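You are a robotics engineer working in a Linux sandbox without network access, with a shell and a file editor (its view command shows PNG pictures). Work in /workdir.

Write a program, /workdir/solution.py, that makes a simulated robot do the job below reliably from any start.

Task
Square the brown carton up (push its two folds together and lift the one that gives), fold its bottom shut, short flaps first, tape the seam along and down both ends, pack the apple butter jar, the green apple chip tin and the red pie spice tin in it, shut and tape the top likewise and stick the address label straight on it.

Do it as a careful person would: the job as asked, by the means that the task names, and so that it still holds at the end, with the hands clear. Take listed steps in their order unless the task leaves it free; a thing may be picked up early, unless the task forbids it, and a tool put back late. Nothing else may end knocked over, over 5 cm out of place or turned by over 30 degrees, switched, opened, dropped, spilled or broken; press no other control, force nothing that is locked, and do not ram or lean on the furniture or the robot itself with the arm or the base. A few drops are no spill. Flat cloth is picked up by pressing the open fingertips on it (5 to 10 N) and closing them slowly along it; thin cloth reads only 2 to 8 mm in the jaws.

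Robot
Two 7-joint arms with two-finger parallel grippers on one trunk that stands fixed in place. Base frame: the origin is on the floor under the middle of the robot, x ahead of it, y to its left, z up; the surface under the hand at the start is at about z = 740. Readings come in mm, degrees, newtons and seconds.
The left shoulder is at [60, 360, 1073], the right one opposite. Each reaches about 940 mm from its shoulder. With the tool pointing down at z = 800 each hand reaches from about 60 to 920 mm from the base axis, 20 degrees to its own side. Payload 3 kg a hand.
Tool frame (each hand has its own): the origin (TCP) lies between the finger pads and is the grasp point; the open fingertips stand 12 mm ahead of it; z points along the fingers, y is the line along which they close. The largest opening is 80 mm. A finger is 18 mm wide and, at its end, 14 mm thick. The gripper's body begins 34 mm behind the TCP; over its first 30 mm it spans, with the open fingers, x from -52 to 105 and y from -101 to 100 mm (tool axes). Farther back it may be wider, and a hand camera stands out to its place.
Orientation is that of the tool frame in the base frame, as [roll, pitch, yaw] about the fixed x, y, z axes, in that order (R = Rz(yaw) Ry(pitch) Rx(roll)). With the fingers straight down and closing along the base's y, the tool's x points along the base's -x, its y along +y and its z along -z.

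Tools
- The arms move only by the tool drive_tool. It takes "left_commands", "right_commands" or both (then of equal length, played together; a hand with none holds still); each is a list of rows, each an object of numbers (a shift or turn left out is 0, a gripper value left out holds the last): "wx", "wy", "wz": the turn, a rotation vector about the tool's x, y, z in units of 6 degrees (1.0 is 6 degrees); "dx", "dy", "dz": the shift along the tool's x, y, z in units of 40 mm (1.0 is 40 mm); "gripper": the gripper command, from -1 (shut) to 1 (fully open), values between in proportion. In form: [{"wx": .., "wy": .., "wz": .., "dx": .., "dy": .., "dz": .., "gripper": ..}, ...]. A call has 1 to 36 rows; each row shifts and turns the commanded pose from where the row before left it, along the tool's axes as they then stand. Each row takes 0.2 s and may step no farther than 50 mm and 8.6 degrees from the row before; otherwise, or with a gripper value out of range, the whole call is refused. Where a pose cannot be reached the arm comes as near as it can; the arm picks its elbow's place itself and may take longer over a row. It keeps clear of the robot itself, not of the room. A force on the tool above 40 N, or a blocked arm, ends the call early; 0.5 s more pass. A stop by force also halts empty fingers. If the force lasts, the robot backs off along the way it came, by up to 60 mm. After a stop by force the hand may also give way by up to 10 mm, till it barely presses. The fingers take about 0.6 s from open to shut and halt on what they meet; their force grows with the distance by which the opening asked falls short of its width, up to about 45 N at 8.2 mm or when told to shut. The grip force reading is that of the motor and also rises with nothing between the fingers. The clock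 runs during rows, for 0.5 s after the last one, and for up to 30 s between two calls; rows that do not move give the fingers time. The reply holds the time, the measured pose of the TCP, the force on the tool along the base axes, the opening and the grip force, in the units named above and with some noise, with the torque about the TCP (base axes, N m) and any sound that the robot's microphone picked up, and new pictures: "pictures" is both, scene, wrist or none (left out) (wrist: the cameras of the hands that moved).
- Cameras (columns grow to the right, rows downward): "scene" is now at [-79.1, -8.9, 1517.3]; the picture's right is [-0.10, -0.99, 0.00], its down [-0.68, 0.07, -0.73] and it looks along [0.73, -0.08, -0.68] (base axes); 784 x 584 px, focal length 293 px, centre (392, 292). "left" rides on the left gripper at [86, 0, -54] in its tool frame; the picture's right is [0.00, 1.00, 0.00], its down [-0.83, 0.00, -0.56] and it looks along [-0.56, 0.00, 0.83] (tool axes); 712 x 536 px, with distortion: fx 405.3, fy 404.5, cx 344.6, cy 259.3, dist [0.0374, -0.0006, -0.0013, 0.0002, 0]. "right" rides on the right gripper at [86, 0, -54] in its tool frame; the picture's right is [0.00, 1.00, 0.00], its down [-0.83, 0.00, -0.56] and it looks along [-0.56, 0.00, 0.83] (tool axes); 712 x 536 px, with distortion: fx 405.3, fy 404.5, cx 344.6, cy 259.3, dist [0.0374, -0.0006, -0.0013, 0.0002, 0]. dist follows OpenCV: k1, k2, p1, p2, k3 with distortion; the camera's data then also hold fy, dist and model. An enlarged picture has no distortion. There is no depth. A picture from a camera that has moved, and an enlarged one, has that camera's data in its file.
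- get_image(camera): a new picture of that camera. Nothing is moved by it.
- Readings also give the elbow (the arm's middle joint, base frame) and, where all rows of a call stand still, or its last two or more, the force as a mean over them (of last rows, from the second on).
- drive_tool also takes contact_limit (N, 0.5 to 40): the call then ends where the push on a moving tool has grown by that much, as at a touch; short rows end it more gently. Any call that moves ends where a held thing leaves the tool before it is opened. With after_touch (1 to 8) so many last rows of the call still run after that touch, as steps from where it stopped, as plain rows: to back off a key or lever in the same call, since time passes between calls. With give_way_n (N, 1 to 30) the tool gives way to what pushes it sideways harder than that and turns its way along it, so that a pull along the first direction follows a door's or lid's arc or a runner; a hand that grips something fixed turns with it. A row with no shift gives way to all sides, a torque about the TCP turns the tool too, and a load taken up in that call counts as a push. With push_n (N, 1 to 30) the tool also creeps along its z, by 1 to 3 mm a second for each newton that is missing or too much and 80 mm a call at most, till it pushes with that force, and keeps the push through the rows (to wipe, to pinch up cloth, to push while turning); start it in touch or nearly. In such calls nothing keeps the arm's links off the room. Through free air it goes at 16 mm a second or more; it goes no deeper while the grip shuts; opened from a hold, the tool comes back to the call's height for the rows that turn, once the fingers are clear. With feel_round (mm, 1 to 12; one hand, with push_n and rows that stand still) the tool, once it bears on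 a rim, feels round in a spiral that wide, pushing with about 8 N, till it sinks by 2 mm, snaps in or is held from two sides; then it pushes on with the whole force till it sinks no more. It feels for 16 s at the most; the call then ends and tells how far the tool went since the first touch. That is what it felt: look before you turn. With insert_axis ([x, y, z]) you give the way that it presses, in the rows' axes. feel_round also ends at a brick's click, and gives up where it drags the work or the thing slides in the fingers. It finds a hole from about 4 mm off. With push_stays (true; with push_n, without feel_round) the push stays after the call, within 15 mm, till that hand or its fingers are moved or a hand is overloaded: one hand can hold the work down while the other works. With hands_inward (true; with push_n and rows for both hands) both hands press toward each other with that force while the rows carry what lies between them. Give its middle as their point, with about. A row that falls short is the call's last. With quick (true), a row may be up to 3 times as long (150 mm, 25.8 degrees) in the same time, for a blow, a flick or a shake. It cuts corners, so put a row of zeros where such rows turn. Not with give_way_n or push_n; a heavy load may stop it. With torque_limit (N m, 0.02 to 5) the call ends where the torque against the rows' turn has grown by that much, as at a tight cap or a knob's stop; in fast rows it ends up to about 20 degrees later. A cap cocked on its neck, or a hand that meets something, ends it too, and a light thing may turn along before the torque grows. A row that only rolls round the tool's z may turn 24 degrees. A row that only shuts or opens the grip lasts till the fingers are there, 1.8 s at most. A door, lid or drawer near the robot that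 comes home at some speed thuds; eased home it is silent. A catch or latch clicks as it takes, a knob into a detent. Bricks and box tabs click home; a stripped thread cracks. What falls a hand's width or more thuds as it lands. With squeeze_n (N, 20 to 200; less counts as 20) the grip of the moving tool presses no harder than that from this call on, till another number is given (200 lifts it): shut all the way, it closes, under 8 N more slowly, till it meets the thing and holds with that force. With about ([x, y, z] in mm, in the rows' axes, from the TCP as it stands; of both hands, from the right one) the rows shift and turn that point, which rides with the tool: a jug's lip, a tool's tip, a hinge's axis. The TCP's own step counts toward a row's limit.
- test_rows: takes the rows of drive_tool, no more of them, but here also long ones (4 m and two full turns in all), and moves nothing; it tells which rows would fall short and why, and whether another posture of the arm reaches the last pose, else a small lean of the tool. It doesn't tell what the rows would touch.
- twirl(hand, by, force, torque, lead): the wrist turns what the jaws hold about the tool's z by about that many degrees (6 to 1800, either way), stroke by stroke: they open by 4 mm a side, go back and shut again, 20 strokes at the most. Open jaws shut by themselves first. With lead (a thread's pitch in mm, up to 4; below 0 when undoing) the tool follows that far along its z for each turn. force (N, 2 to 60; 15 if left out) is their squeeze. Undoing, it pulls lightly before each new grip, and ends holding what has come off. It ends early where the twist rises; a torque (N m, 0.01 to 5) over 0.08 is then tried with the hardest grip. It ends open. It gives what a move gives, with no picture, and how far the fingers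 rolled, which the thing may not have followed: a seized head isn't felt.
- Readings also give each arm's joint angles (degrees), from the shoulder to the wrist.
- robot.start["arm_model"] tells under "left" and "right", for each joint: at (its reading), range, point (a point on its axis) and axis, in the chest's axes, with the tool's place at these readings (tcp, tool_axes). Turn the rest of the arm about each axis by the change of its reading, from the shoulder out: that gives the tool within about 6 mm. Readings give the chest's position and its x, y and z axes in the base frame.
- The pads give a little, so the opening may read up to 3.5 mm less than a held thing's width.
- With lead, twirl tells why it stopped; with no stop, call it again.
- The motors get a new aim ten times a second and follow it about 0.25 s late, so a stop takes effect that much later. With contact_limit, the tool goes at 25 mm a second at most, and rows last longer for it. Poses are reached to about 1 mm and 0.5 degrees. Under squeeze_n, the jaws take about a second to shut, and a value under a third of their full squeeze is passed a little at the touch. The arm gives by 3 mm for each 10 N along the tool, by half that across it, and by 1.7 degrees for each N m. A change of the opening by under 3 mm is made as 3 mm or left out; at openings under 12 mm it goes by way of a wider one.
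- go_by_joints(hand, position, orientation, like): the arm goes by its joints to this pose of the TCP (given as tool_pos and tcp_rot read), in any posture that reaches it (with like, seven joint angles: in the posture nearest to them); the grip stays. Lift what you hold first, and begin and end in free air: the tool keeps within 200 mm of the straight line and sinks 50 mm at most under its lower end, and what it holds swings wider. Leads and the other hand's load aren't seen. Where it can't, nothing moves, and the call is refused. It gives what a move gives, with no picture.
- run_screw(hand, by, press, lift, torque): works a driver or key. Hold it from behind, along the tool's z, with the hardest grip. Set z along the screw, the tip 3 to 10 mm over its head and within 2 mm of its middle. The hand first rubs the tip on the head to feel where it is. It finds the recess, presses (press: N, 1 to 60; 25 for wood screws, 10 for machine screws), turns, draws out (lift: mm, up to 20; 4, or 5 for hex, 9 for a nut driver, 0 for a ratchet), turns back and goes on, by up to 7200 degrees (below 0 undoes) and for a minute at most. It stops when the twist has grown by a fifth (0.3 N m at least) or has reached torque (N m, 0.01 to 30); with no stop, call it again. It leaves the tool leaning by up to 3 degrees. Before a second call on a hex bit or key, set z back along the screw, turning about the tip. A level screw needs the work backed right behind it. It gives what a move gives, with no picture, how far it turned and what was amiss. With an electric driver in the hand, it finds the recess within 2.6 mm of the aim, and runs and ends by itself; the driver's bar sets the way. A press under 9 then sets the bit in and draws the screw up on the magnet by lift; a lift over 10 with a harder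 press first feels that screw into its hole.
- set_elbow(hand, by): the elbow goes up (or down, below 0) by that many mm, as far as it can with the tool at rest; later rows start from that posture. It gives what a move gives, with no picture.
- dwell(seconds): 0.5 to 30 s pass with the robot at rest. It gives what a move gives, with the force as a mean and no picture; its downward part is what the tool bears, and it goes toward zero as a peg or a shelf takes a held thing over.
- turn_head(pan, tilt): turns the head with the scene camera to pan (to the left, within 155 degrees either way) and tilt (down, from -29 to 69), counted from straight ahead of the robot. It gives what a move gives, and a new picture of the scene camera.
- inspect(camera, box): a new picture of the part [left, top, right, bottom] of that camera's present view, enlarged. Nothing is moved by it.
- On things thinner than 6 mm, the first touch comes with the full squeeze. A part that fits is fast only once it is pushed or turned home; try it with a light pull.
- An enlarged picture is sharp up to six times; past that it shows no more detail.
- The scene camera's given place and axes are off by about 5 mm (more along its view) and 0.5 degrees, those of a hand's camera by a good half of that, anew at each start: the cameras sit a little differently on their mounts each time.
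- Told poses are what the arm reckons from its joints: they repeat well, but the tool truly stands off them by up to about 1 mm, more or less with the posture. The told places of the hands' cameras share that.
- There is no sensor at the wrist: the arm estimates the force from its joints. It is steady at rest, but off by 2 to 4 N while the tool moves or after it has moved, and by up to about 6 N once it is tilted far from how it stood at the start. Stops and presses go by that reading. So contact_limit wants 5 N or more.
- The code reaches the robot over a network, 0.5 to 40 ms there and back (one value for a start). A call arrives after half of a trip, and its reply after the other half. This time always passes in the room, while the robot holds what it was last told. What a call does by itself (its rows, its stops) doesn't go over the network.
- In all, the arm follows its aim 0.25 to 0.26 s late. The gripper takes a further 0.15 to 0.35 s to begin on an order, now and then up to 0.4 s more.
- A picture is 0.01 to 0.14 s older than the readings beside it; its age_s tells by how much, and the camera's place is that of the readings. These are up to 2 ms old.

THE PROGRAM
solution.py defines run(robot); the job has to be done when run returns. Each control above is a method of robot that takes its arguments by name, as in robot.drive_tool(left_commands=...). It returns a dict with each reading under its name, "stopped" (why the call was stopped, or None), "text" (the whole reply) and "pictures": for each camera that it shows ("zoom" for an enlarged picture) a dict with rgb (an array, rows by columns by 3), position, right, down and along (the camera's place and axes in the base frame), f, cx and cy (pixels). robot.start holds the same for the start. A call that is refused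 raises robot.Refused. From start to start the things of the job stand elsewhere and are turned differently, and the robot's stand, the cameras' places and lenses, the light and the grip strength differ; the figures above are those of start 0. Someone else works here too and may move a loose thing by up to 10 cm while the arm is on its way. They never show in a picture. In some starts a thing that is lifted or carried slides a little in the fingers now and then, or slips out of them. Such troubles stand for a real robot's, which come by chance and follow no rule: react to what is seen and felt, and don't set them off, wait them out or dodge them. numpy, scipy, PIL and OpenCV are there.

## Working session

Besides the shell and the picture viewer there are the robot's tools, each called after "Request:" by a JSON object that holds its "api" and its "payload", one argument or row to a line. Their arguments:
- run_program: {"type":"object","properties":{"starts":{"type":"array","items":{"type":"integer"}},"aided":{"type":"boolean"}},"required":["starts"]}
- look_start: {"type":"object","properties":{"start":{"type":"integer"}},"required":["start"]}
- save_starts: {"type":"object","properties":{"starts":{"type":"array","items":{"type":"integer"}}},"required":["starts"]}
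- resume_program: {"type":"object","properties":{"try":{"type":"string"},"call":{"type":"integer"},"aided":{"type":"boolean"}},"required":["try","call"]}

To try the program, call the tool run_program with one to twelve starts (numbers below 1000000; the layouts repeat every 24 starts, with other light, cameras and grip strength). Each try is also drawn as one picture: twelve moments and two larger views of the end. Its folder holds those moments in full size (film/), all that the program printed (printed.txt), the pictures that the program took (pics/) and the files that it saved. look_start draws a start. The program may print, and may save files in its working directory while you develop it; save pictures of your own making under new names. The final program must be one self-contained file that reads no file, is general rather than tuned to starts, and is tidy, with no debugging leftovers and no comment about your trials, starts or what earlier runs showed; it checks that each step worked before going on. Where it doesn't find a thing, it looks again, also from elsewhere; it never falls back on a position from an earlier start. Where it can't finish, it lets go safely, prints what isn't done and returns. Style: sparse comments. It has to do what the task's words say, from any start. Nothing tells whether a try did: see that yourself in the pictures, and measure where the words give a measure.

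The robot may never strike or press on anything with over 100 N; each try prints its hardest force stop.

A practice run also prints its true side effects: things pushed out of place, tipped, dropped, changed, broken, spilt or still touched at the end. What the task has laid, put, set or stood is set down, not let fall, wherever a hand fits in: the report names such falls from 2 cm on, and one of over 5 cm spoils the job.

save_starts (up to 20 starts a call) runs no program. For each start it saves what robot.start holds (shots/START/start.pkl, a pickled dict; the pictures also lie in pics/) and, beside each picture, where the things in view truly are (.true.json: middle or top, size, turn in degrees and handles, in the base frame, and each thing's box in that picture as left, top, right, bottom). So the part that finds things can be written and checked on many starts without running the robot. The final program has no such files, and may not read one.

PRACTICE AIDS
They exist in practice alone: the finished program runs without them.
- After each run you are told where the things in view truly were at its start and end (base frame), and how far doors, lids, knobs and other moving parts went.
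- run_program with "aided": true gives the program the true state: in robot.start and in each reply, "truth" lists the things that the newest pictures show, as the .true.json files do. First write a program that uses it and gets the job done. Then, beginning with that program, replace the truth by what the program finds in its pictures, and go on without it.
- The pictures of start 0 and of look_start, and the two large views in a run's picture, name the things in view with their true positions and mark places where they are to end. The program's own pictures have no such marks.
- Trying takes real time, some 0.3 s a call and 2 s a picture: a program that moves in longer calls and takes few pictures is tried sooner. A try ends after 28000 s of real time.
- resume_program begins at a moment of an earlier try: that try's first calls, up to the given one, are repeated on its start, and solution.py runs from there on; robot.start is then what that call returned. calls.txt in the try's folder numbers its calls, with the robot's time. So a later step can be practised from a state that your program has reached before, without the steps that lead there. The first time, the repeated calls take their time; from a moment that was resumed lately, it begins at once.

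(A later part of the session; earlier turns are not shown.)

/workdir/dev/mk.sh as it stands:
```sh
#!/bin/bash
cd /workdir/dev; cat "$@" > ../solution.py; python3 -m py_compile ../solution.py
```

```bash
cd /workdir && ls && wc -l src/*.py && cat go.sh mk.sh x.sh && cat dev/stages.py dev/log.py
```

```text
__pycache__
aik.py
dev
go.sh
kin.py
lib.py
mk.sh
mont.py
pics
runs
shots
solution.py
src
start0
t1.py
t10.py
t2.py
t3.py
t4.py
t5.py
t6.py
t7.py
t8.py
t9.py
tools.py
v
x.sh
  117 src/a_math.py
   84 src/b_things.py
  281 src/c_eyes.py
  172 src/d_arms.py
   78 src/e_sight.py
  183 src/f_job.py
  161 src/g_square.py
  101 src/h_close.py
  135 src/i_tape.py
   94 src/j_pack.py
   61 src/k_label.py
 1467 total
#!/bin/sh
# go.sh [last stage|-] [state json] : dev build
cd /workdir
{ if [ -n "$2" ]; then echo "STATE = _json.loads('''$(cat $2)''')"; else echo "STATE = None"; fi
  echo "BASE = STATE['call'] if STATE else 0"
  echo "def run(robot): run_stages(robot, STAGES, STATE, '$1')"; } > dev/_tail.py
./mk.sh dev/log.py dev/stages.py dev/_tail.py
[ -n "$2" ] && grep -o '"call": [0-9]*' $2; true
#!/bin/sh
# mk.sh [extra dev files] : builds solution.py from src/ (plus dev files)
cd /workdir; cat src/[a-y]_*.py > solution.py
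if [ $# -eq 0 ]; then cat src/z_run.py >> solution.py; else for f in "$@"; do cat $f >> solution.py; done; fi
python3 -m py_compile solution.py
#!/bin/sh
# x.sh dev/file.py state.json
cd /workdir; echo "STATE = _json.loads('''$(cat $2)''')" > dev/_tail.py; ./mk.sh dev/log.py dev/_tail.py $1
def _label(job):
    locate_standing(job, SHUT, close=True); job.attempt(take_label); stick_label(job)
STAGES = [('look', lambda j: j.attempt(look_round)), ('room', make_room), ('square', lambda j: j.attempt(square_up, iter((9, 10.5, 8)))),
          ('stand', stand_bottom_up), ('fold1', fold_flaps), ('tape1', tape_seam), ('tip', tip_on_end), ('upright', stand_upright),
          ('spread', spread_long_flaps), ('pack', lambda j: [j.attempt(pack_good, g) for g in GOODS]), ('erect', erect_long_flaps),
          ('fold2', fold_flaps), ('tape2', tape_seam), ('gunback', return_gun), ('label', _label), ('press', press_label)]


# ---- dev logging
import json as _json, traceback as _tb
np.set_printoptions(precision=1, suppress=True, linewidth=200)
SEEN = {}
LOG = open('log.txt', 'w')
def log(*a): print(*a, file=LOG, flush=True)
def both(*a): print(*a); log(*a)
class Spy:
    def __init__(self, robot): self.r, self.n, self.start, self.t = robot, 0, robot.start, 0
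    def __getattr__(self, name):
        def f(**kw):
            r = getattr(self.r, name)(**kw); self.n += 1; self.t = r.get('time_s', self.t)
            T = {t['name']: t for t in r.get('truth', [])}
            who = [f'{x.name}:{x.lineno}' for x in _tb.extract_stack()[:-1] if x.name not in ('call', 'move', 'go', 'grip', 'look', 'zoom', 'zoom_at', 'attempt', 'run', '<module>', '_run_code', '_run_module_as_main', 'run_path', '_run_module_code')][-2:]
            s = f'{self.n + BASE} [{self.t:.1f}] {name[:5]} ' + '>'.join(who)
            if name in ('inspect', 'get_image'):
                SEEN.clear(); SEEN.update(T)
                c = T.get('brown carton')
                s += ' ' + ' '.join(f"{n[13:].replace(' flap','').replace('bottom','B').replace('top','T')}={v['now']}" for n, v in sorted(T.items()) if 'now' in v and abs(v['now']) > .9 and 'back wall' not in n) + (f" {c['centre']} {c['yaw']} {c['tilt']}" if c else '')
            elif name != 'test_rows':
                for h in HANDS:
                    if h + '_commands' in kw or kw.get('hand') == h or name == 'dwell':
                        s += f" |{h[0]} p" + ','.join(f'{v:.1f}' for v in r[h+'_tool_pos']) + ' F' + ','.join(f'{v:.1f}' for v in r[h+'_force']) + f" o{r[h+'_opening']:.1f} g{r[h+'_grasp_force']:.0f} q" + ','.join(f'{v:.0f}' for v in r[h+'_joint angles'])
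                if r['stopped']: s += f" STOP {r['stopped']}"
                s += ' ' + ' '.join(l[:170] for l in r['text'].split('\n') if not l.startswith(('time_s','left_','right_','left joints','right joints','chest','head','stops so far','stopped in','hardest')))
            log(s)
            return r
        return f
def dump(job, name, n):
    d = dict(lenses={k: (l.grey.tolist(), l.error.tolist()) for k, l in job.eyes.lenses.items()},
             table=[float(job.eyes.table.front), float(job.eyes.table.left), None if job.eyes.table.leaflet is None else job.eyes.table.leaflet.tolist()],
             goods={g.name: list(map(float, p)) for g, p in job.goods.items()}, site=[job.site.work.tolist(), job.site.flat.tolist(), float(job.site.shelf)],
             call=n, stage=name, bottom_up=job.bottom_up, **{k: getattr(job, k).tolist() for k in ('box', 'gun', 'gun_home', 'label')})
    _json.dump(d, open(f'state_{name}.json', 'w'))
def restore(job, d):
    for k, (g, e) in d['lenses'].items(): job.eyes.lenses[k].grey, job.eyes.lenses[k].error = V(*g), V(*e)
    t = d['table']; job.eyes.table = Table(t[0], t[1], None if t[2] is None else np.array(t[2]))
    job.goods = {g: V(*d['goods'][g.name]) for g in GOODS if g.name in d['goods']}
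    job.site = Site(V(*d['site'][0]), V(*d['site'][1]), d['site'][2])
    for k in ('box', 'gun', 'gun_home', 'label'): setattr(job, k, V(*d.get(k, d['gun'])))
    job.bottom_up = d.get('bottom_up', True)
    job.eyes.wide = job.eyes.look('scene')
_locate_box = Job.locate_box
def _logged_box(self, name, *a, **k):
    r = _locate_box(self, name, *a, **k); log('      box', name, self.box, r[0]); return r
Job.locate_box = _logged_box
def run_stages(robot, stages, state=None, last=None):
    spy = Spy(robot); job = Job(spy)
    if state:
        restore(job, state); stages = stages[[n for n, _ in stages].index(state['stage']) + 1:]
    for name, f in stages:
        try: f(job)
        except Trouble as t:
            both(f'FAILED {name} at call {spy.n + BASE}: {t}'); log(_tb.format_exc()); return job
        dump(job, name, spy.n + BASE); log(f'== {name} done, call {spy.n + BASE}, t={spy.t:.0f} box {job.box}')
        if name == last: break
    both(f'done to {name}, call {spy.n + BASE}')
    return job
```

```bash
cd /workdir && cat src/a_math.py src/b_things.py src/d_arms.py
```

```text
"""Squares up a flat carton, tapes its bottom, packs it, tapes its top and labels it.

Lengths are in mm, angles in degrees, forces in N, all in the robot's base frame.
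"""
import math
from collections import namedtuple

import cv2
import numpy as np
from scipy.spatial.transform import Rotation

X, Y, Z = np.eye(3)
HANDS = ('left', 'right')
TABLE = 740.0


class Trouble(Exception):
    """A step that did not work."""


# ---------------------------------------------------------------- geometry

def V(*values):
    return np.array(values, float)


def sin(degrees):
    return math.sin(math.radians(degrees))


def cos(degrees):
    return math.cos(math.radians(degrees))


def wrap(degrees, period=360):
    return (degrees + period / 2) % period - period / 2


def unit(v):
    return v / np.linalg.norm(v, axis=-1, keepdims=True)


def heading(azimuth):
    return V(cos(azimuth), sin(azimuth), 0)


def azimuth_of(v):
    return math.degrees(math.atan2(v[1], v[0]))


def level(p, z=TABLE):
    return V(p[0], p[1], z)


def apart(p, q):
    return math.hypot(p[0] - q[0], p[1] - q[1])


def rot(axis, degrees):
    return Rotation.from_rotvec(unit(axis) * math.radians(degrees)).as_matrix()


def pose(p=(0, 0, 0), R=np.eye(3)):
    T = np.eye(4)
    T[:3, :3], T[:3, 3] = R, p
    return T


def inverse(T):
    return pose(-T[:3, :3].T @ T[:3, 3], T[:3, :3].T)


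def carry(T, points):
    return np.asarray(points, float) @ T[:3, :3].T + T[:3, 3]


def shifted(T, d):
    return pose(T[:3, 3] + d, T[:3, :3])


def turned(T, point, axis, degrees):
    R = rot(axis, degrees)
    return pose(point + R @ (T[:3, 3] - point), R @ T[:3, :3])


def aim(z, x):
    """Tool axes with the fingers along z and the camera's side as near to x as can be."""
    z = unit(z)
    x = unit(x - (x @ z) * z)
    return np.column_stack([x, np.cross(z, x), z])


def down(azimuth):
    return aim(-Z, heading(azimuth))


def gap(A, B):
    turn = Rotation.from_matrix(A[:3, :3].T @ B[:3, :3]).magnitude()
    return np.linalg.norm(A[:3, 3] - B[:3, 3]), math.degrees(turn)


def between(A, B, t):
    w = Rotation.from_matrix(A[:3, :3].T @ B[:3, :3]).as_rotvec()
    return pose(A[:3, 3] + t * (B[:3, 3] - A[:3, 3]), A[:3, :3] @ Rotation.from_rotvec(w * t).as_matrix())


def standing(place, z=TABLE):
    """The frame of a thing at place = (x, y, azimuth)."""
    return pose(level(place, z), rot(Z, place[2]))


def block(xs, ys, zs):
    return np.array([(x, y, z) for x in xs for y in ys for z in zs], float)


def drum(centre, radius, zs):
    return np.array([level(centre, z) + radius * heading(a) for z in zs for a in range(0, 360, 12)])


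# ---------------------------------------------------------------- the things

HALF_LENGTH, HALF_WIDTH, CARD = 101.7, 71.7, 3.4
LONG_HINGE, SHORT_HINGE, FLAP = 51.0, 47.3, 70.3
OPEN, SHUT = (0, 0, 0, 0), (90, 90, 90, 90)
LABEL_Z = TABLE + 75

# along: its place on the carton's length; tilt: how the hand leans to keep off the short flaps
Good = namedtuple('Good', 'name colour radius height lid_radius lid_height along tilt')
GOODS = (Good('apple butter jar', 'gold', 26, 66, 24.5, 13, 62, -18),
         Good('green apple chip tin', 'green', 27, 70, 27, 24, -49, 33),
         Good('red pie spice tin', 'red', 22, 55, 22, 22, 5, 4))


def carton(corner=90, plus=OPEN, minus=OPEN):
    """Walls and flaps as slabs about the carton's middle: x along the long walls, z through the tube.

    corner is the angle between the walls. plus and minus give how far the flaps at either end of z
    are folded in, for the walls at +x, +y, -x and -y.
    """
    slant = 70 * heading(corner)
    corners = [100 * X - slant, 100 * X + slant, -100 * X + slant, -100 * X - slant]
    slabs = []
    for i in range(4):
        a, b = corners[i], corners[(i + 1) % 4]
        along, half = unit(b - a), np.linalg.norm(b - a) / 2
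        out = np.cross(along, Z)
        middle = (a + b) / 2 + out * CARD / 2
        hinge = LONG_HINGE if i % 2 else SHORT_HINGE
        skin = (-CARD / 2, CARD / 2)
        slabs.append(middle + block((-half, half), skin, (-hinge, hinge)) @ np.array([along, out, Z]))
        for up, folded in ((Z, plus[i]), (-Z, minus[i])):
            axes = np.array([along, cos(folded) * out + sin(folded) * up, cos(folded) * up - sin(folded) * out])
            slabs.append(middle + hinge * up + block((3 - half, half - 3), skin, (0, FLAP)) @ axes)
    return slabs


def placed(T, solids):
    return [carry(T, solid) for solid in solids]


def lying_carton(place, corner):
    """On a long wall; place gives the tube's middle and the way from the left fold to the right one."""
    return placed(standing(place, TABLE + CARD + 70 * sin(corner)) @ pose(R=rot(X, 90)), carton(corner))


def flat_carton(place):
    return lying_carton(place, 2)


def standing_carton(place, flaps, corner, bottom_up):
    """Bottom up, it stands on its open top flaps; else on its shut bottom."""
    z = TABLE + LONG_HINGE + (FLAP if bottom_up else CARD / 2)
    return placed(standing(place, z), carton(corner, flaps, OPEN if bottom_up else SHUT))


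def carton_on_end(place):
    """Standing on a short wall, its shut bottom ahead."""
    return placed(standing(place, TABLE + HALF_LENGTH + CARD / 2) @ pose(R=rot(Y, 90)), carton(90, SHUT))


def lid(good, place):
    return [drum(place, good.lid_radius, (TABLE + good.height - good.lid_height, TABLE + good.height - 0.5))]


def gun_frame(place):
    """x runs from the handle to the roller, y to the side of the roll."""
    return standing(place, TABLE + 29)


def gun_red_parts(place):
    handle = np.vstack([block((-150.5, -18.5), (-24.6, -12.2), (-14, 10)), block((-146.5, -22.5), (-28.6, -8.2), (-14, 10)),
                        block((-146.5, -22.5), (-24.6, -12.2), (-18, 14))])
    return placed(gun_frame(place), [handle, drum((37.1, 9), 37.6, (24,))])


def label_sheet(place):
    return placed(standing(place, LABEL_Z), [block((-57, 57), (-38, 38), (0,))])


def feeder_outline(label):
    return carry(standing(label), block((-34, 86), (-59, 59), (0,)))


# ---------------------------------------------------------------- the arms

SHOULDER = {'left': V(60, 360, 1073), 'right': V(60, -360, 1073)}
LOWEST = V(-164, -99, -164, 6, -164, -33, -209)
HIGHEST = V(164, 99, 164, 174, 164, 179, 119)
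HOME = {'left': pose((450, 450, 1050), down(180)), 'right': pose((450, -450, 1050), down(180))}
HOME_JOINTS = {'left': V(13, -25, 0, 147, 0, 58, 13), 'right': V(-13, -25, 0, 147, 0, 58, -13)}
GIVE = 0.45  # mm that the arm yields for each newton
TIP = 12  # from the TCP to the fingertips


def postures(hand, T):
    """The elbow-up joint angles that reach T, and how far each set stays from its limits."""
    def dot(a, b):
        return (a * b).sum(-1, keepdims=True)

    def angle(a, b, axis):
        return np.arctan2(dot(np.cross(a, b), axis), dot(a, b))

    q7 = np.radians(np.arange(LOWEST[6], HIGHEST[6], 3))[:, None]
    x, y, z = T[:3, :3].T
    offset = np.sin(q7) * y - np.cos(q7) * x
    wrist = T[:3, 3] - 210.4 * z - 88 * offset
    back = SHOULDER[hand] - wrist
    span, upper, fore = np.sqrt(dot(back, back)), math.hypot(316, 82.5), math.hypot(384, 82.5)
    found = []
    with np.errstate(invalid='ignore'):
        q4 = (2 * math.pi - math.atan2(316, 82.5) - math.atan2(384, 82.5)
              - np.arccos((upper ** 2 + fore ** 2 - span ** 2) / (2 * upper * fore)))
        off_line = np.arccos((fore ** 2 + span ** 2 - upper ** 2) / (2 * fore * span)) + math.atan2(82.5, 384)
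        spread = np.arccos(-np.cos(off_line) * span / np.hypot(dot(back, z), dot(back, offset)))
        for side in (1, -1):
            q6 = (np.arctan2(dot(back, offset), dot(back, z)) + side * spread + math.pi / 2) % math.tau - math.pi / 2
            forearm = np.cos(q6) * z + np.sin(q6) * offset
            inward = unit(back - dot(back, forearm) * forearm)
            upper_arm, elbow_axis = np.cos(q4) * forearm - np.sin(q4) * inward, np.cross(forearm, inward)
            lean = np.where(upper_arm[:, :1] < 0, -1, 1)
            q1 = np.arctan2(lean * upper_arm[:, 1:2], lean * upper_arm[:, :1])
            q3 = angle(np.hstack([-np.sin(q1), np.cos(q1), 0 * q1]), elbow_axis, upper_arm)
            q5 = angle(elbow_axis, np.cross(offset, z), forearm)
            found.append(np.degrees(np.hstack([q1, lean * np.arccos(upper_arm[:, 2:]), q3, q4, q5, q6, q7])))
    q = np.vstack(found)
    q = q[np.isfinite(q).all(1)]
    q = q[(abs(q[:, 1]) < 92) & (abs(q[:, 2]) < 110)]
    return q, np.minimum(np.minimum(q - LOWEST, HIGHEST - q).min(1), q[:, 3] - 30)


def leeway(hand, *poses):
    """Degrees to the nearest joint limit at the worst of the poses, in postures like the usual one."""
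    def best(q, margin):
        return margin[(abs(q[:, 2]) < 45) & (abs(q[:, 4]) < 100)].max(initial=-1)
    return min(best(*postures(hand, T)) for T in poses)


class Arms:
    def __init__(self, robot):
        self.robot, self.last = robot, robot.start
        self.aimed = {hand: self.pose(hand) for hand in HANDS}

    def pose(self, hand):
        turn = Rotation.from_euler('xyz', self.last[hand + '_tcp_rot'], degrees=True)
        return pose(self.last[hand + '_tool_pos'], turn.as_matrix())

    def force(self, hand):
        return V(*self.last[hand + '_force'])

    def opening(self, hand):
        return self.last[hand + '_opening']

    def joints(self, hand):
        return V(*self.last[hand + '_joint angles'])

    def call(self, name, **arguments):
        self.last = getattr(self.robot, name)(**arguments)
        return self.last

    def sync(self, *hands):
        for hand in hands or HANDS:
            self.aimed[hand] = self.pose(hand)

    def rows(self, ways, step, turn):
        """Rows of equal number that take each hand through its poses."""
        rows, now = {hand: [] for hand in ways}, dict(self.aimed)
        for leg in range(max(map(len, ways.values()))):
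            goal = {hand: way[leg] if leg < len(way) else now[hand] for hand, way in ways.items()}
            gaps = [gap(now[hand], goal[hand]) for hand in ways]
            n = max(1, math.ceil(max(max(mm / step, degrees / turn) for mm, degrees in gaps) - 1e-6))
            for hand in ways:
                path = [between(now[hand], goal[hand], k / n) for k in range(n + 1)]
                for A, B in zip(path, path[1:]):
                    D = inverse(A) @ B
                    values = [*D[:3, 3] / 40, *Rotation.from_matrix(D[:3, :3]).as_rotvec(degrees=True) / 6]
                    rows[hand].append(dict(zip(('dx', 'dy', 'dz', 'wx', 'wy', 'wz'), map(float, values))))
            now.update(goal)
        return rows, now

    def move(self, left=None, right=None, step=40, turn=8, jaws=None, wait=0, **options):
        """Takes one or both hands through poses, at most step mm and turn degrees in a row.

        Returns whether a contact_limit ended the move; any other stop is trouble.
        """
        jaws = jaws or {}
        ways = {hand: [] for hand in jaws}
        for hand, way in zip(HANDS, (left, right)):
            if way is not None:
                ways[hand] = [way] if isinstance(way, np.ndarray) else list(way)
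        rows, goal = self.rows(ways, step, turn)
        for hand in ways:
            rows[hand] += [{'dx': 0.0} for _ in range(max(wait, 0 if rows[hand] else 1))]
            if hand in jaws:
                rows[hand][0]['gripper'] = float(np.clip(jaws[hand] / 40 - 1, -1, 1))
        for first in range(0, len(rows[hand]), 36):
            reply = self.call('drive_tool', **{h + '_commands': rows[h][first:first + 36] for h in ways}, **options)
            short = 'out of reach' in reply['text']
            if reply['stopped'] or short:
                self.sync(*ways)
                if short or 'contact_limit' not in options:
                    raise Trouble(reply['stopped'] or 'a pose was out of reach')
                return True
        for hand in ways:
            along = goal[hand][:3, 2]
            crept = (self.pose(hand) - goal[hand])[:3, 3] @ along + GIVE * options.get('push_n', 0)
            self.aimed[hand] = shifted(goal[hand], crept * along) if 'push_n' in options else goal[hand]
        return False

    def go(self, hand, way, jaws=None, **options):
        return self.move(**{hand: way}, jaws=None if jaws is None else {hand: jaws}, **options)

    def grip(self, hand, opening, wait=2):
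        self.move(jaws={hand: opening}, wait=wait)
        return self.opening(hand)

    def swing(self, hand, T, like):
        """Goes through free air to T, into the posture nearest to those joint angles."""
        orientation = Rotation.from_matrix(T[:3, :3]).as_euler('xyz', degrees=True)
        reply = self.call('go_by_joints', hand=hand, position=T[:3, 3].tolist(), orientation=orientation.tolist(),
                          like=[float(q) for q in like])
        self.sync(hand)
        if reply['stopped']:
            raise Trouble(reply['stopped'])

    def home(self, *hands):
        """Rises clear of the work and goes to the side, where the head camera sees past the arm."""
        hands = hands or HANDS
        ways = {}
        for hand in hands:
            T = self.aimed[hand]
            if apart(T[:3, 3], HOME[hand][:3, 3]) > 20 and T[2, 3] < 1010:
                ways[hand] = [pose(level(T[:3, 3], 1020), T[:3, :3])]
        plain = [hand for hand in hands if abs(self.joints(hand)[4]) < 75]
        for hand in plain:
            ways[hand] = ways.get(hand, []) + [HOME[hand]]
        if ways:
            self.move(**ways, wait=1)
        for hand in hands:
            if hand not in plain or abs(self.joints(hand) - HOME_JOINTS[hand]).max() > 30:
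                self.swing(hand, HOME[hand], HOME_JOINTS[hand])
        self.sync(*hands)

    def let_go(self):
        """Sets down whatever a hand holds, opens both and takes them clear."""
        self.sync()
        for hand in HANDS:
            T = self.aimed[hand]
            if self.last[hand + '_grasp_force'] > 12 and self.opening(hand) > 1.2:
                self.go(hand, pose(level(T[:3, 3], TABLE + 35), T[:3, :3]), step=5, contact_limit=6)
                self.grip(hand, self.opening(hand) + 20)
            if apart(T[:3, 3], HOME[hand][:3, 3]) > 20:
                self.go(hand, shifted(self.aimed[hand], 30 * Z), step=10)
        self.home()
```

```bash
cd /workdir && cat src/c_eyes.py src/e_sight.py
```

```text
# ---------------------------------------------------------------- pictures

class Lens:
    """What is learnt about a camera: the table's colour in it and the error of its told place."""

    def __init__(self, mm, degrees):
        self.grey = V(150, 150, 150)
        self.error = np.zeros(6)
        self.doubt = V(mm, mm, mm, degrees, degrees, degrees)


class View:
    def __init__(self, picture, lens):
        self.lens, self.f, self.centre = lens, picture['f'], V(picture['cx'], picture['cy'])
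        rgb = np.ascontiguousarray(picture['rgb'], np.uint8)
        if picture.get('dist') is not None:
            def matrix(fy):
                return np.array([[self.f, 0, picture['cx']], [0, fy, picture['cy']], [0, 0, 1]], float)
            rgb = cv2.undistort(rgb, matrix(picture['fy']), V(*picture['dist']), None, matrix(self.f))
        self.rgb = cv2.GaussianBlur(rgb.astype(np.float32), (0, 0), 0.7)
        self.size = V(rgb.shape[1], rgb.shape[0])
        axes = np.column_stack([picture['right'], picture['down'], picture['along']])
        self.told = pose(picture['position'], Rotation.from_matrix(axes).as_matrix())

    def frame(self):
        error = self.lens.error
        return self.told @ pose(error[:3], Rotation.from_rotvec(error[3:], degrees=True).as_matrix())

    def project(self, points):
        p = carry(inverse(self.frame()), points)
        return self.centre + self.f * p[..., :2] / np.maximum(p[..., 2:], 1)

    def shows(self, uv, border=0):
        return ((uv >= border) & (uv <= self.size - 1 - border)).all(-1)

    def pixels_per_mm(self, point):
        return self.f / np.linalg.norm(point - self.told[:3, 3])

    def tone(self, colour):
        """How much each pixel is of that colour, from 0 to 1."""
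        r, g, b = np.moveaxis(self.rgb / self.lens.grey.astype(np.float32), -1, 0)
        total = r + g + b + 0.4

        def ramp(value, low, high):
            return np.clip((value - low) / (high - low), 0, 1)

        warm = (r - b) / total
        if colour == 'card':
            return ramp(warm, 0.04, 0.15) * ramp((g - b) / total, 0.01, 0.05)
        if colour == 'tape':
            return ramp(warm, 0.25, 0.33) * ramp(g / (r + 0.01), 0.4, 0.5) * ramp(g / (r + 0.01), 0.78, 0.72)
        if colour == 'gold':
            return ramp((np.minimum(r, g) - b) / total, 0.13, 0.21) * ramp(g / (r + 0.01), 0.66, 0.74)
        if colour == 'green':
            return ramp((g - np.maximum(r, b)) / total, 0.03, 0.15)
        if colour == 'red':
            return ramp((r - 1.6 * np.maximum(g, b)) / total, 0.03, 0.2)
        if colour == 'white':
            return ramp(np.minimum(r, np.minimum(g, b)), 0.3, 1.8)
        if colour == 'paper':
            return ramp(warm, 0.02, 0.04) * ramp(warm, 0.13, 0.11) * ramp(g, 0.85, 1.0)
        if colour == 'dim':
            return ramp(g, 0.8, 0.72) * ramp(warm, 0.13, 0.1)
        if colour == 'dark':
            return ramp(g, 0.6, 0.5) * ramp(warm, 0.015, -0.015)
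        return ramp(abs(warm), 0.06, 0.04) * ramp(g, 0.72, 0.8)

    def learn_grey(self, points):
        """Takes the commonest colour at these points for the table's."""
        uv = self.project(points)
        colours = sample(self.rgb, uv[self.shows(uv, 4)][None])[0] + 1
        casts = colours / colours.sum(1, keepdims=True)
        plain = np.linalg.norm(casts - 1 / 3, axis=1) < 0.07
        near = np.linalg.norm(casts - np.median(casts[plain], axis=0), axis=1) < 0.015
        self.lens.grey = np.median(colours[near], axis=0)


def sample(image, uv):
    uv = uv.astype(np.float32)
    return cv2.remap(image, uv[..., 0], uv[..., 1], cv2.INTER_LINEAR, borderValue=0)


class Plan:
    """A level grid of points, for seeing a picture from straight above."""

    def __init__(self, xs, ys, z, cell=2):
        self.xs, self.ys, self.cell = np.arange(*xs, cell), np.arange(*ys, cell), cell
        self.points = block(self.xs, self.ys, (z,)).reshape(len(self.xs), len(self.ys), 3)

    def tone(self, view, colour):
        return sample(view.tone(colour), view.project(self.points))

    def blobs(self, mask, least, opening=6, closing=0):
        """The points of each patch of at least that area, largest first."""
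        mask = mask.astype(np.uint8)
        for operation, mm in ((cv2.MORPH_CLOSE, closing), (cv2.MORPH_OPEN, opening)):
            mask = cv2.morphologyEx(mask, operation, np.ones((int(mm / self.cell) | 1,) * 2, np.uint8))
        _, labels, stats, _ = cv2.connectedComponentsWithStats(mask, connectivity=4)
        areas = stats[1:, cv2.CC_STAT_AREA] * self.cell ** 2
        return [self.points[labels == i + 1][:, :2] for i in np.argsort(-areas) if areas[i] >= least]


def rectangle(points):
    """Middle, azimuth of the long side, length and width of the least rectangle round the points."""
    middle, (a, b), azimuth = cv2.minAreaRect(points.astype(np.float32))
    return V(*middle), azimuth + (90 if b > a else 0), max(a, b), min(a, b)


def silhouette(view, solids):
    cover = np.zeros(view.rgb.shape[:2], np.uint8)
    for solid in solids:
        hull = cv2.convexHull(np.clip(view.project(solid), -2e3, 4e3).astype(np.float32))
        cv2.fillConvexPoly(cover, np.round(hull * 16).astype(np.int32), 1, shift=4)
    return cover


class Outline:
    """Points on the outline of convex solids, each matched to the picture's nearest falling edge."""

    def __init__(self, view, tone, solids, reach):
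        self.view, corners = view, np.vstack(solids)
        self.scale = view.pixels_per_mm(corners.mean(0))
        uv = view.project(corners)
        spacing = max(3, np.ptp(uv, axis=0).sum() / 150)
        rows, first = [], 0
        for solid in solids:
            hull = first + cv2.convexHull(uv[first:first + len(solid)].astype(np.float32), returnPoints=False)[:, 0]
            for i, j in zip(hull, np.roll(hull, -1)):
                n = min(200, int(np.linalg.norm(uv[j] - uv[i]) / spacing + 0.7))
                rows += [(i, j, (k + 0.5) / n) for k in range(n)]
            first += len(solid)
        rows = np.array(rows).reshape(-1, 3)
        self.i, self.j, self.t = rows[:, 0].astype(int), rows[:, 1].astype(int), rows[:, 2:]
        self.normal = unit(uv[self.j] - uv[self.i])[:, ::-1] * V(1, -1)
        here = self.points(corners)
        beyond = here[:, None] + V(2, 2 + 4 * self.scale)[:, None] * self.normal[:, None]
        keep = view.shows(here, 8) & ~sample(silhouette(view, solids), beyond).any(1)
        self.count = max(keep.sum(), 1)
        offsets = np.arange(-reach * self.scale - 2, reach * self.scale + 2.1, 0.5)
        profile = sample(tone, here[:, None] + offsets[:, None] * self.normal[:, None])
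        fall, offsets = np.maximum(profile[:, :-6] - profile[:, 6:], 0), offsets[3:-3]
        peak = (fall * (1 - 0.4 * abs(offsets) / offsets[-1])).argmax(1)
        strength = fall[np.arange(len(fall)), peak]
        weight = np.maximum(fall - strength[:, None] / 2, 0) * (abs(offsets - offsets[peak, None]) < 3.1) + 1e-9
        self.edge = here + ((weight @ offsets) / weight.sum(1))[:, None] * self.normal
        self.keep = keep & (strength > 0.25 * np.ptp(np.percentile(profile, (5, 95))) + 0.04) & view.shows(self.edge, 6)

    def points(self, corners):
        return self.view.project(corners[self.i] * (1 - self.t) + corners[self.j] * self.t)

    def misfit(self, corners):
        return ((self.points(corners) - self.edge) * self.normal).sum(1)[self.keep] / self.scale


def fit(shape, start, views, colour, reaches=(14, 6, 3, 2), lenses=(), doubt=30):
    """Fits the parameters of shape, and the errors of the given lenses, to its outline in the views.

    Returns the parameters and the share of the outline that matches, in the worst view.
    """
    n, tones = len(start), [view.tone(colour) for view in views]
    prior = np.concatenate([start, np.zeros(6 * len(lenses))])
    doubts = np.concatenate([np.broadcast_to(doubt, n)] + [lens.doubt for lens in lenses])
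    p = np.concatenate([start] + [lens.error for lens in lenses])

    def corners(q):
        for k, lens in enumerate(lenses):
            lens.error = q[n + 6 * k:n + 6 * k + 6]
        return np.vstack(shape(q[:n]))

    def misfit(q):
        points = corners(q)
        return np.concatenate([outline.misfit(points) for outline in outlines])

    for reach in reaches:
        outlines = [Outline(view, tone, shape(p[:n]), reach) for view, tone in zip(views, tones)]
        r = misfit(p)
        J = np.column_stack([(misfit(p + 0.05 * axis) - r) / 0.05 for axis in np.eye(len(p))])
        step = np.zeros(len(p))
        for width in np.geomspace(reach, reach / 4, 5):
            weighted = J.T * (0.4 / (1 + ((r + J @ step) / width) ** 2))
            step = np.linalg.solve(weighted @ J + np.diag(doubts ** -2.0), -weighted @ r - (p - prior) / doubts ** 2)
        p = p + step
        points = corners(p)
    return p[:n], min((abs(o.misfit(points)) < 1.2 + 0.7 / o.scale).sum() / o.count for o in outlines)


def best_fit(shape, starts, view, colour, least, **options):
    fits = [fit(shape, start, [view], colour, **options) for start in starts]
    place, share = max(fits, key=lambda f: f[1], default=(None, 0))
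    return place if share >= least else None


def share_of(view, colour, points):
    return float(sample(view.tone(colour), view.project(points)[None]).mean())


# ---------------------------------------------------------------- finding things

Table = namedtuple('Table', 'front left leaflet')


def find_table(view):
    view.learn_grey(Plan((560, 800), (-560, 480), TABLE, 8).points.reshape(-1, 3))
    plan = Plan((200, 1150), (-700, 900), TABLE, 4)
    bare, dim = plan.tone(view, 'table') > 0.5, plan.tone(view, 'dim') > 0.5
    ahead = abs(plan.ys) < 300
    under = (dim[:, ahead].sum(1) > 4 * bare[:, ahead].sum(1)) & (dim[:, ahead].mean(1) > 0.35) & (plan.xs < 640)
    front = plan.xs[under].max(initial=plan.xs[0]) + 8
    strip = bare[(plan.xs > front + 10) & (plan.xs < front + 100)].mean(0) > 0.3
    off = np.convolve(strip, np.ones(20), 'full')[19:] == 0
    left = plan.ys[np.argmax(off & (plan.ys > 350))] - 4
    behind = (plan.points[..., 0] > front + 250) & (plan.points[..., 0] < front + 620) & (abs(plan.points[..., 1]) < 450)
    sheets = plan.blobs((plan.tone(view, 'paper') > 0.5) & behind, 8000, 20, 12)
    leaflet = cv2.convexHull(sheets[0].astype(np.float32))[:, 0] if sheets else None
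    return Table(front, left, leaflet)


def table_plan(table, z):
    return Plan((table.front - 70, table.front + 600), (table.left - 1320, table.left + 10), z)


def find_flat_carton(view, table):
    """The slots between the upper layer's flaps lie nearer to the left fold, which tells the ends apart."""
    def slots(place):
        across = [*range(-110, -60, 3), *range(60, 110, 3)]
        points = carry(standing(place, TABLE + 12), block(range(-44, -15), across, (0,))).reshape(29, -1, 3)
        shades = sample(view.rgb[..., 0], view.project(points)).mean(1)
        return 1 - shades.min() / (np.median(shades) + 1)

    plan = table_plan(table, TABLE + 9)
    card = (plan.tone(view, 'card') > 0.5) & (plan.points[..., 0] > table.front - 15)
    for blob in plan.blobs(card, 45000, 30, 10)[:2]:
        middle, azimuth, _, _ = rectangle(blob)
        starts = [V(*middle, wrap(azimuth + turn)) for turn in (0, 90, 180, 270)]
        fits = [fit(flat_carton, start, [view], 'card', (25, 14, 6, 3, 2)) for start in starts]
        place, share = max(fits, key=lambda f: min(f[1], 0.5) + slots(f[0]))
        if share > 0.4 and slots(place) > 0.15:
            return place
    return None


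def find_good(view, table, good, others=()):
    plan = table_plan(table, TABLE + good.height - 8)
    starts = [blob.mean(0) for blob in plan.blobs(plan.tone(view, good.colour) > 0.5, 900, 14)]
    starts = [p for p in starts if all(apart(p, q) > reach for q, reach in others)]
    return best_fit(lambda p: lid(good, p), starts[:5], view, good.colour, 0.6)


def find_gun(view, table):
    plan = table_plan(table, TABLE + 50)
    blobs = plan.blobs(plan.tone(view, 'red') > 0.5, 1500, 8)[:6]
    starts = []
    for hub in blobs:
        for handle in blobs:
            way = hub.mean(0) - handle.mean(0)
            if 100 < np.linalg.norm(way) < 165 and rectangle(handle)[2] > 100:
                azimuth = azimuth_of(way) + wrap(rectangle(handle)[1] - azimuth_of(way), 180)
                starts.append(V(*(hub.mean(0) - (rot(Z, azimuth) @ V(37, 9, 0))[:2]), azimuth))
    return best_fit(gun_red_parts, starts, view, 'red', 0.6)


def find_label(view, table):
    """The label's middle and the azimuth from its free end to the end that lies on the feeder."""
    plan = table_plan(table, LABEL_Z)
    dark, white = plan.tone(view, 'dark') > 0.5, plan.tone(view, 'white')
    for feeder in plan.blobs(dark & (plan.points[..., 0] > table.front + 5), 3000, 8, 6)[:4]:
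        hull = cv2.convexHull(feeder.astype(np.float32))
        if cv2.contourArea(hull) > 35000:
            continue
        near = np.linalg.norm(plan.points[..., :2] - hull[:, 0].mean(0), axis=-1) < 130
        for sheet in plan.blobs(near & (white > 0.85 * np.percentile(white[near], 95)), 4000, 10, 14)[:1]:
            middle, azimuth, _, _ = rectangle(sheet)
            place = best_fit(label_sheet, [V(*middle, azimuth)], view, 'white', 0.6, reaches=(5, 3, 2))
            if place is not None:
                ends = [share_of(view, 'dark', carry(standing(place, LABEL_Z), block((x,), range(-45, 46, 5), (0,))))
                        + share_of(view, 'dark', carry(standing(place, LABEL_Z), block((x * 0.8,), (-48, 48), (0,))))
                        for x in (-66, 66)]
                return V(*place[:2], wrap(place[2] + (0 if ends[1] > ends[0] else 180)))
    return None


# ---------------------------------------------------------------- looking

def camera_over(point, height, back, azimuth=180):
    """A hand pose whose camera is that far above the table and looks at the point from that azimuth."""
    return pose(level(point, TABLE + height - 54) + (back - 86) * heading(azimuth), down(azimuth))


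class Eyes:
    def __init__(self, arms):
        self.arms = arms
        self.lenses = {'scene': Lens(6, 0.6), 'left': Lens(3, 0.35), 'right': Lens(3, 0.35)}
        self.wide = self.table = None

    def look(self, camera):
        return View(self.arms.robot.get_image(camera=camera)['pictures'][camera], self.lenses[camera])

    def zoom(self, points):
        """An enlarged picture from the head that takes in these points."""
        uv = self.wide.project(points)
        size = self.wide.size
        half = size * np.clip((np.ptp(uv, axis=0) / size).max(), 1 / 6, 1) / 2
        middle = np.clip((uv.min(0) + uv.max(0)) / 2, half, size - half)
        reply = self.arms.robot.inspect(camera='scene', box=[*(middle - half).tolist(), *(middle + half).tolist()])
        return View(reply['pictures']['zoom'], self.lenses['scene'])

    def zoom_at(self, point, radius, height=0):
        return self.zoom(level(point) + block((-radius, radius), (-radius, radius), (0, height)))

    def zoom_across(self, right, left):
        return self.zoom(block((self.table.front - 20, self.table.front + 560), (right, left), (TABLE,)))

    def look_over(self, hand, point, height, back, azimuth=180):
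        self.arms.go(hand, camera_over(point, height, back, azimuth), jaws=80, wait=2)
        return self.look(hand)

    def survey(self):
        """Finds the table and the flat carton, and uses the carton to true up all three cameras."""
        for pan, tilt in ((0, 45), (0, 52), (8, 40)):
            reply = self.arms.call('turn_head', pan=pan, tilt=tilt)
            self.wide = View(reply['pictures']['scene'], self.lenses['scene'])
            self.table = find_table(self.wide)
            place = find_flat_carton(self.wide, self.table)
            if place is not None:
                break
        else:
            raise Trouble('the flat carton is not to be seen')
        views = [self.zoom_at(place, 210)]
        around = Plan((self.table.front + 10, place[0] + 200), (place[1] - 350, place[1] + 350), TABLE, 8).points
        for hand, side in (('left', 105), ('right', 255)):
            views += [self.look_over(hand, place, 360, 200, azimuth) for azimuth in (180, side)]
            views[-2].learn_grey(around.reshape(-1, 3))
            self.arms.home(hand)
        lenses = list(self.lenses.values())
        place, share = fit(flat_carton, place, views, 'card', (28, 14, 6, 3, 2, 2), lenses)
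        if share < 0.7:
            for lens in lenses:
                lens.error = np.zeros(6)
            raise Trouble('the cameras do not agree on where the carton lies')
        self.table = find_table(self.wide)
        return place

    def search(self, name, finder, hand):
        """Looks for a thing with the head, and then from above with that hand."""
        table, side = self.table, 1 if hand == 'left' else -1
        self.arms.home()
        halves = [(-150, table.left), (table.left - 1300, 0)][::side]
        for half in halves:
            place = finder(self.zoom_across(*half), table)
            if place is not None:
                return place
        for y in (500, 250, 0):
            place = finder(self.look_over(hand, (min(table.front + 230, 760), side * y), 380, 230), table)
            if place is not None:
                self.arms.home(hand)
                return place
        raise Trouble(f'the {name} is not to be seen')
```

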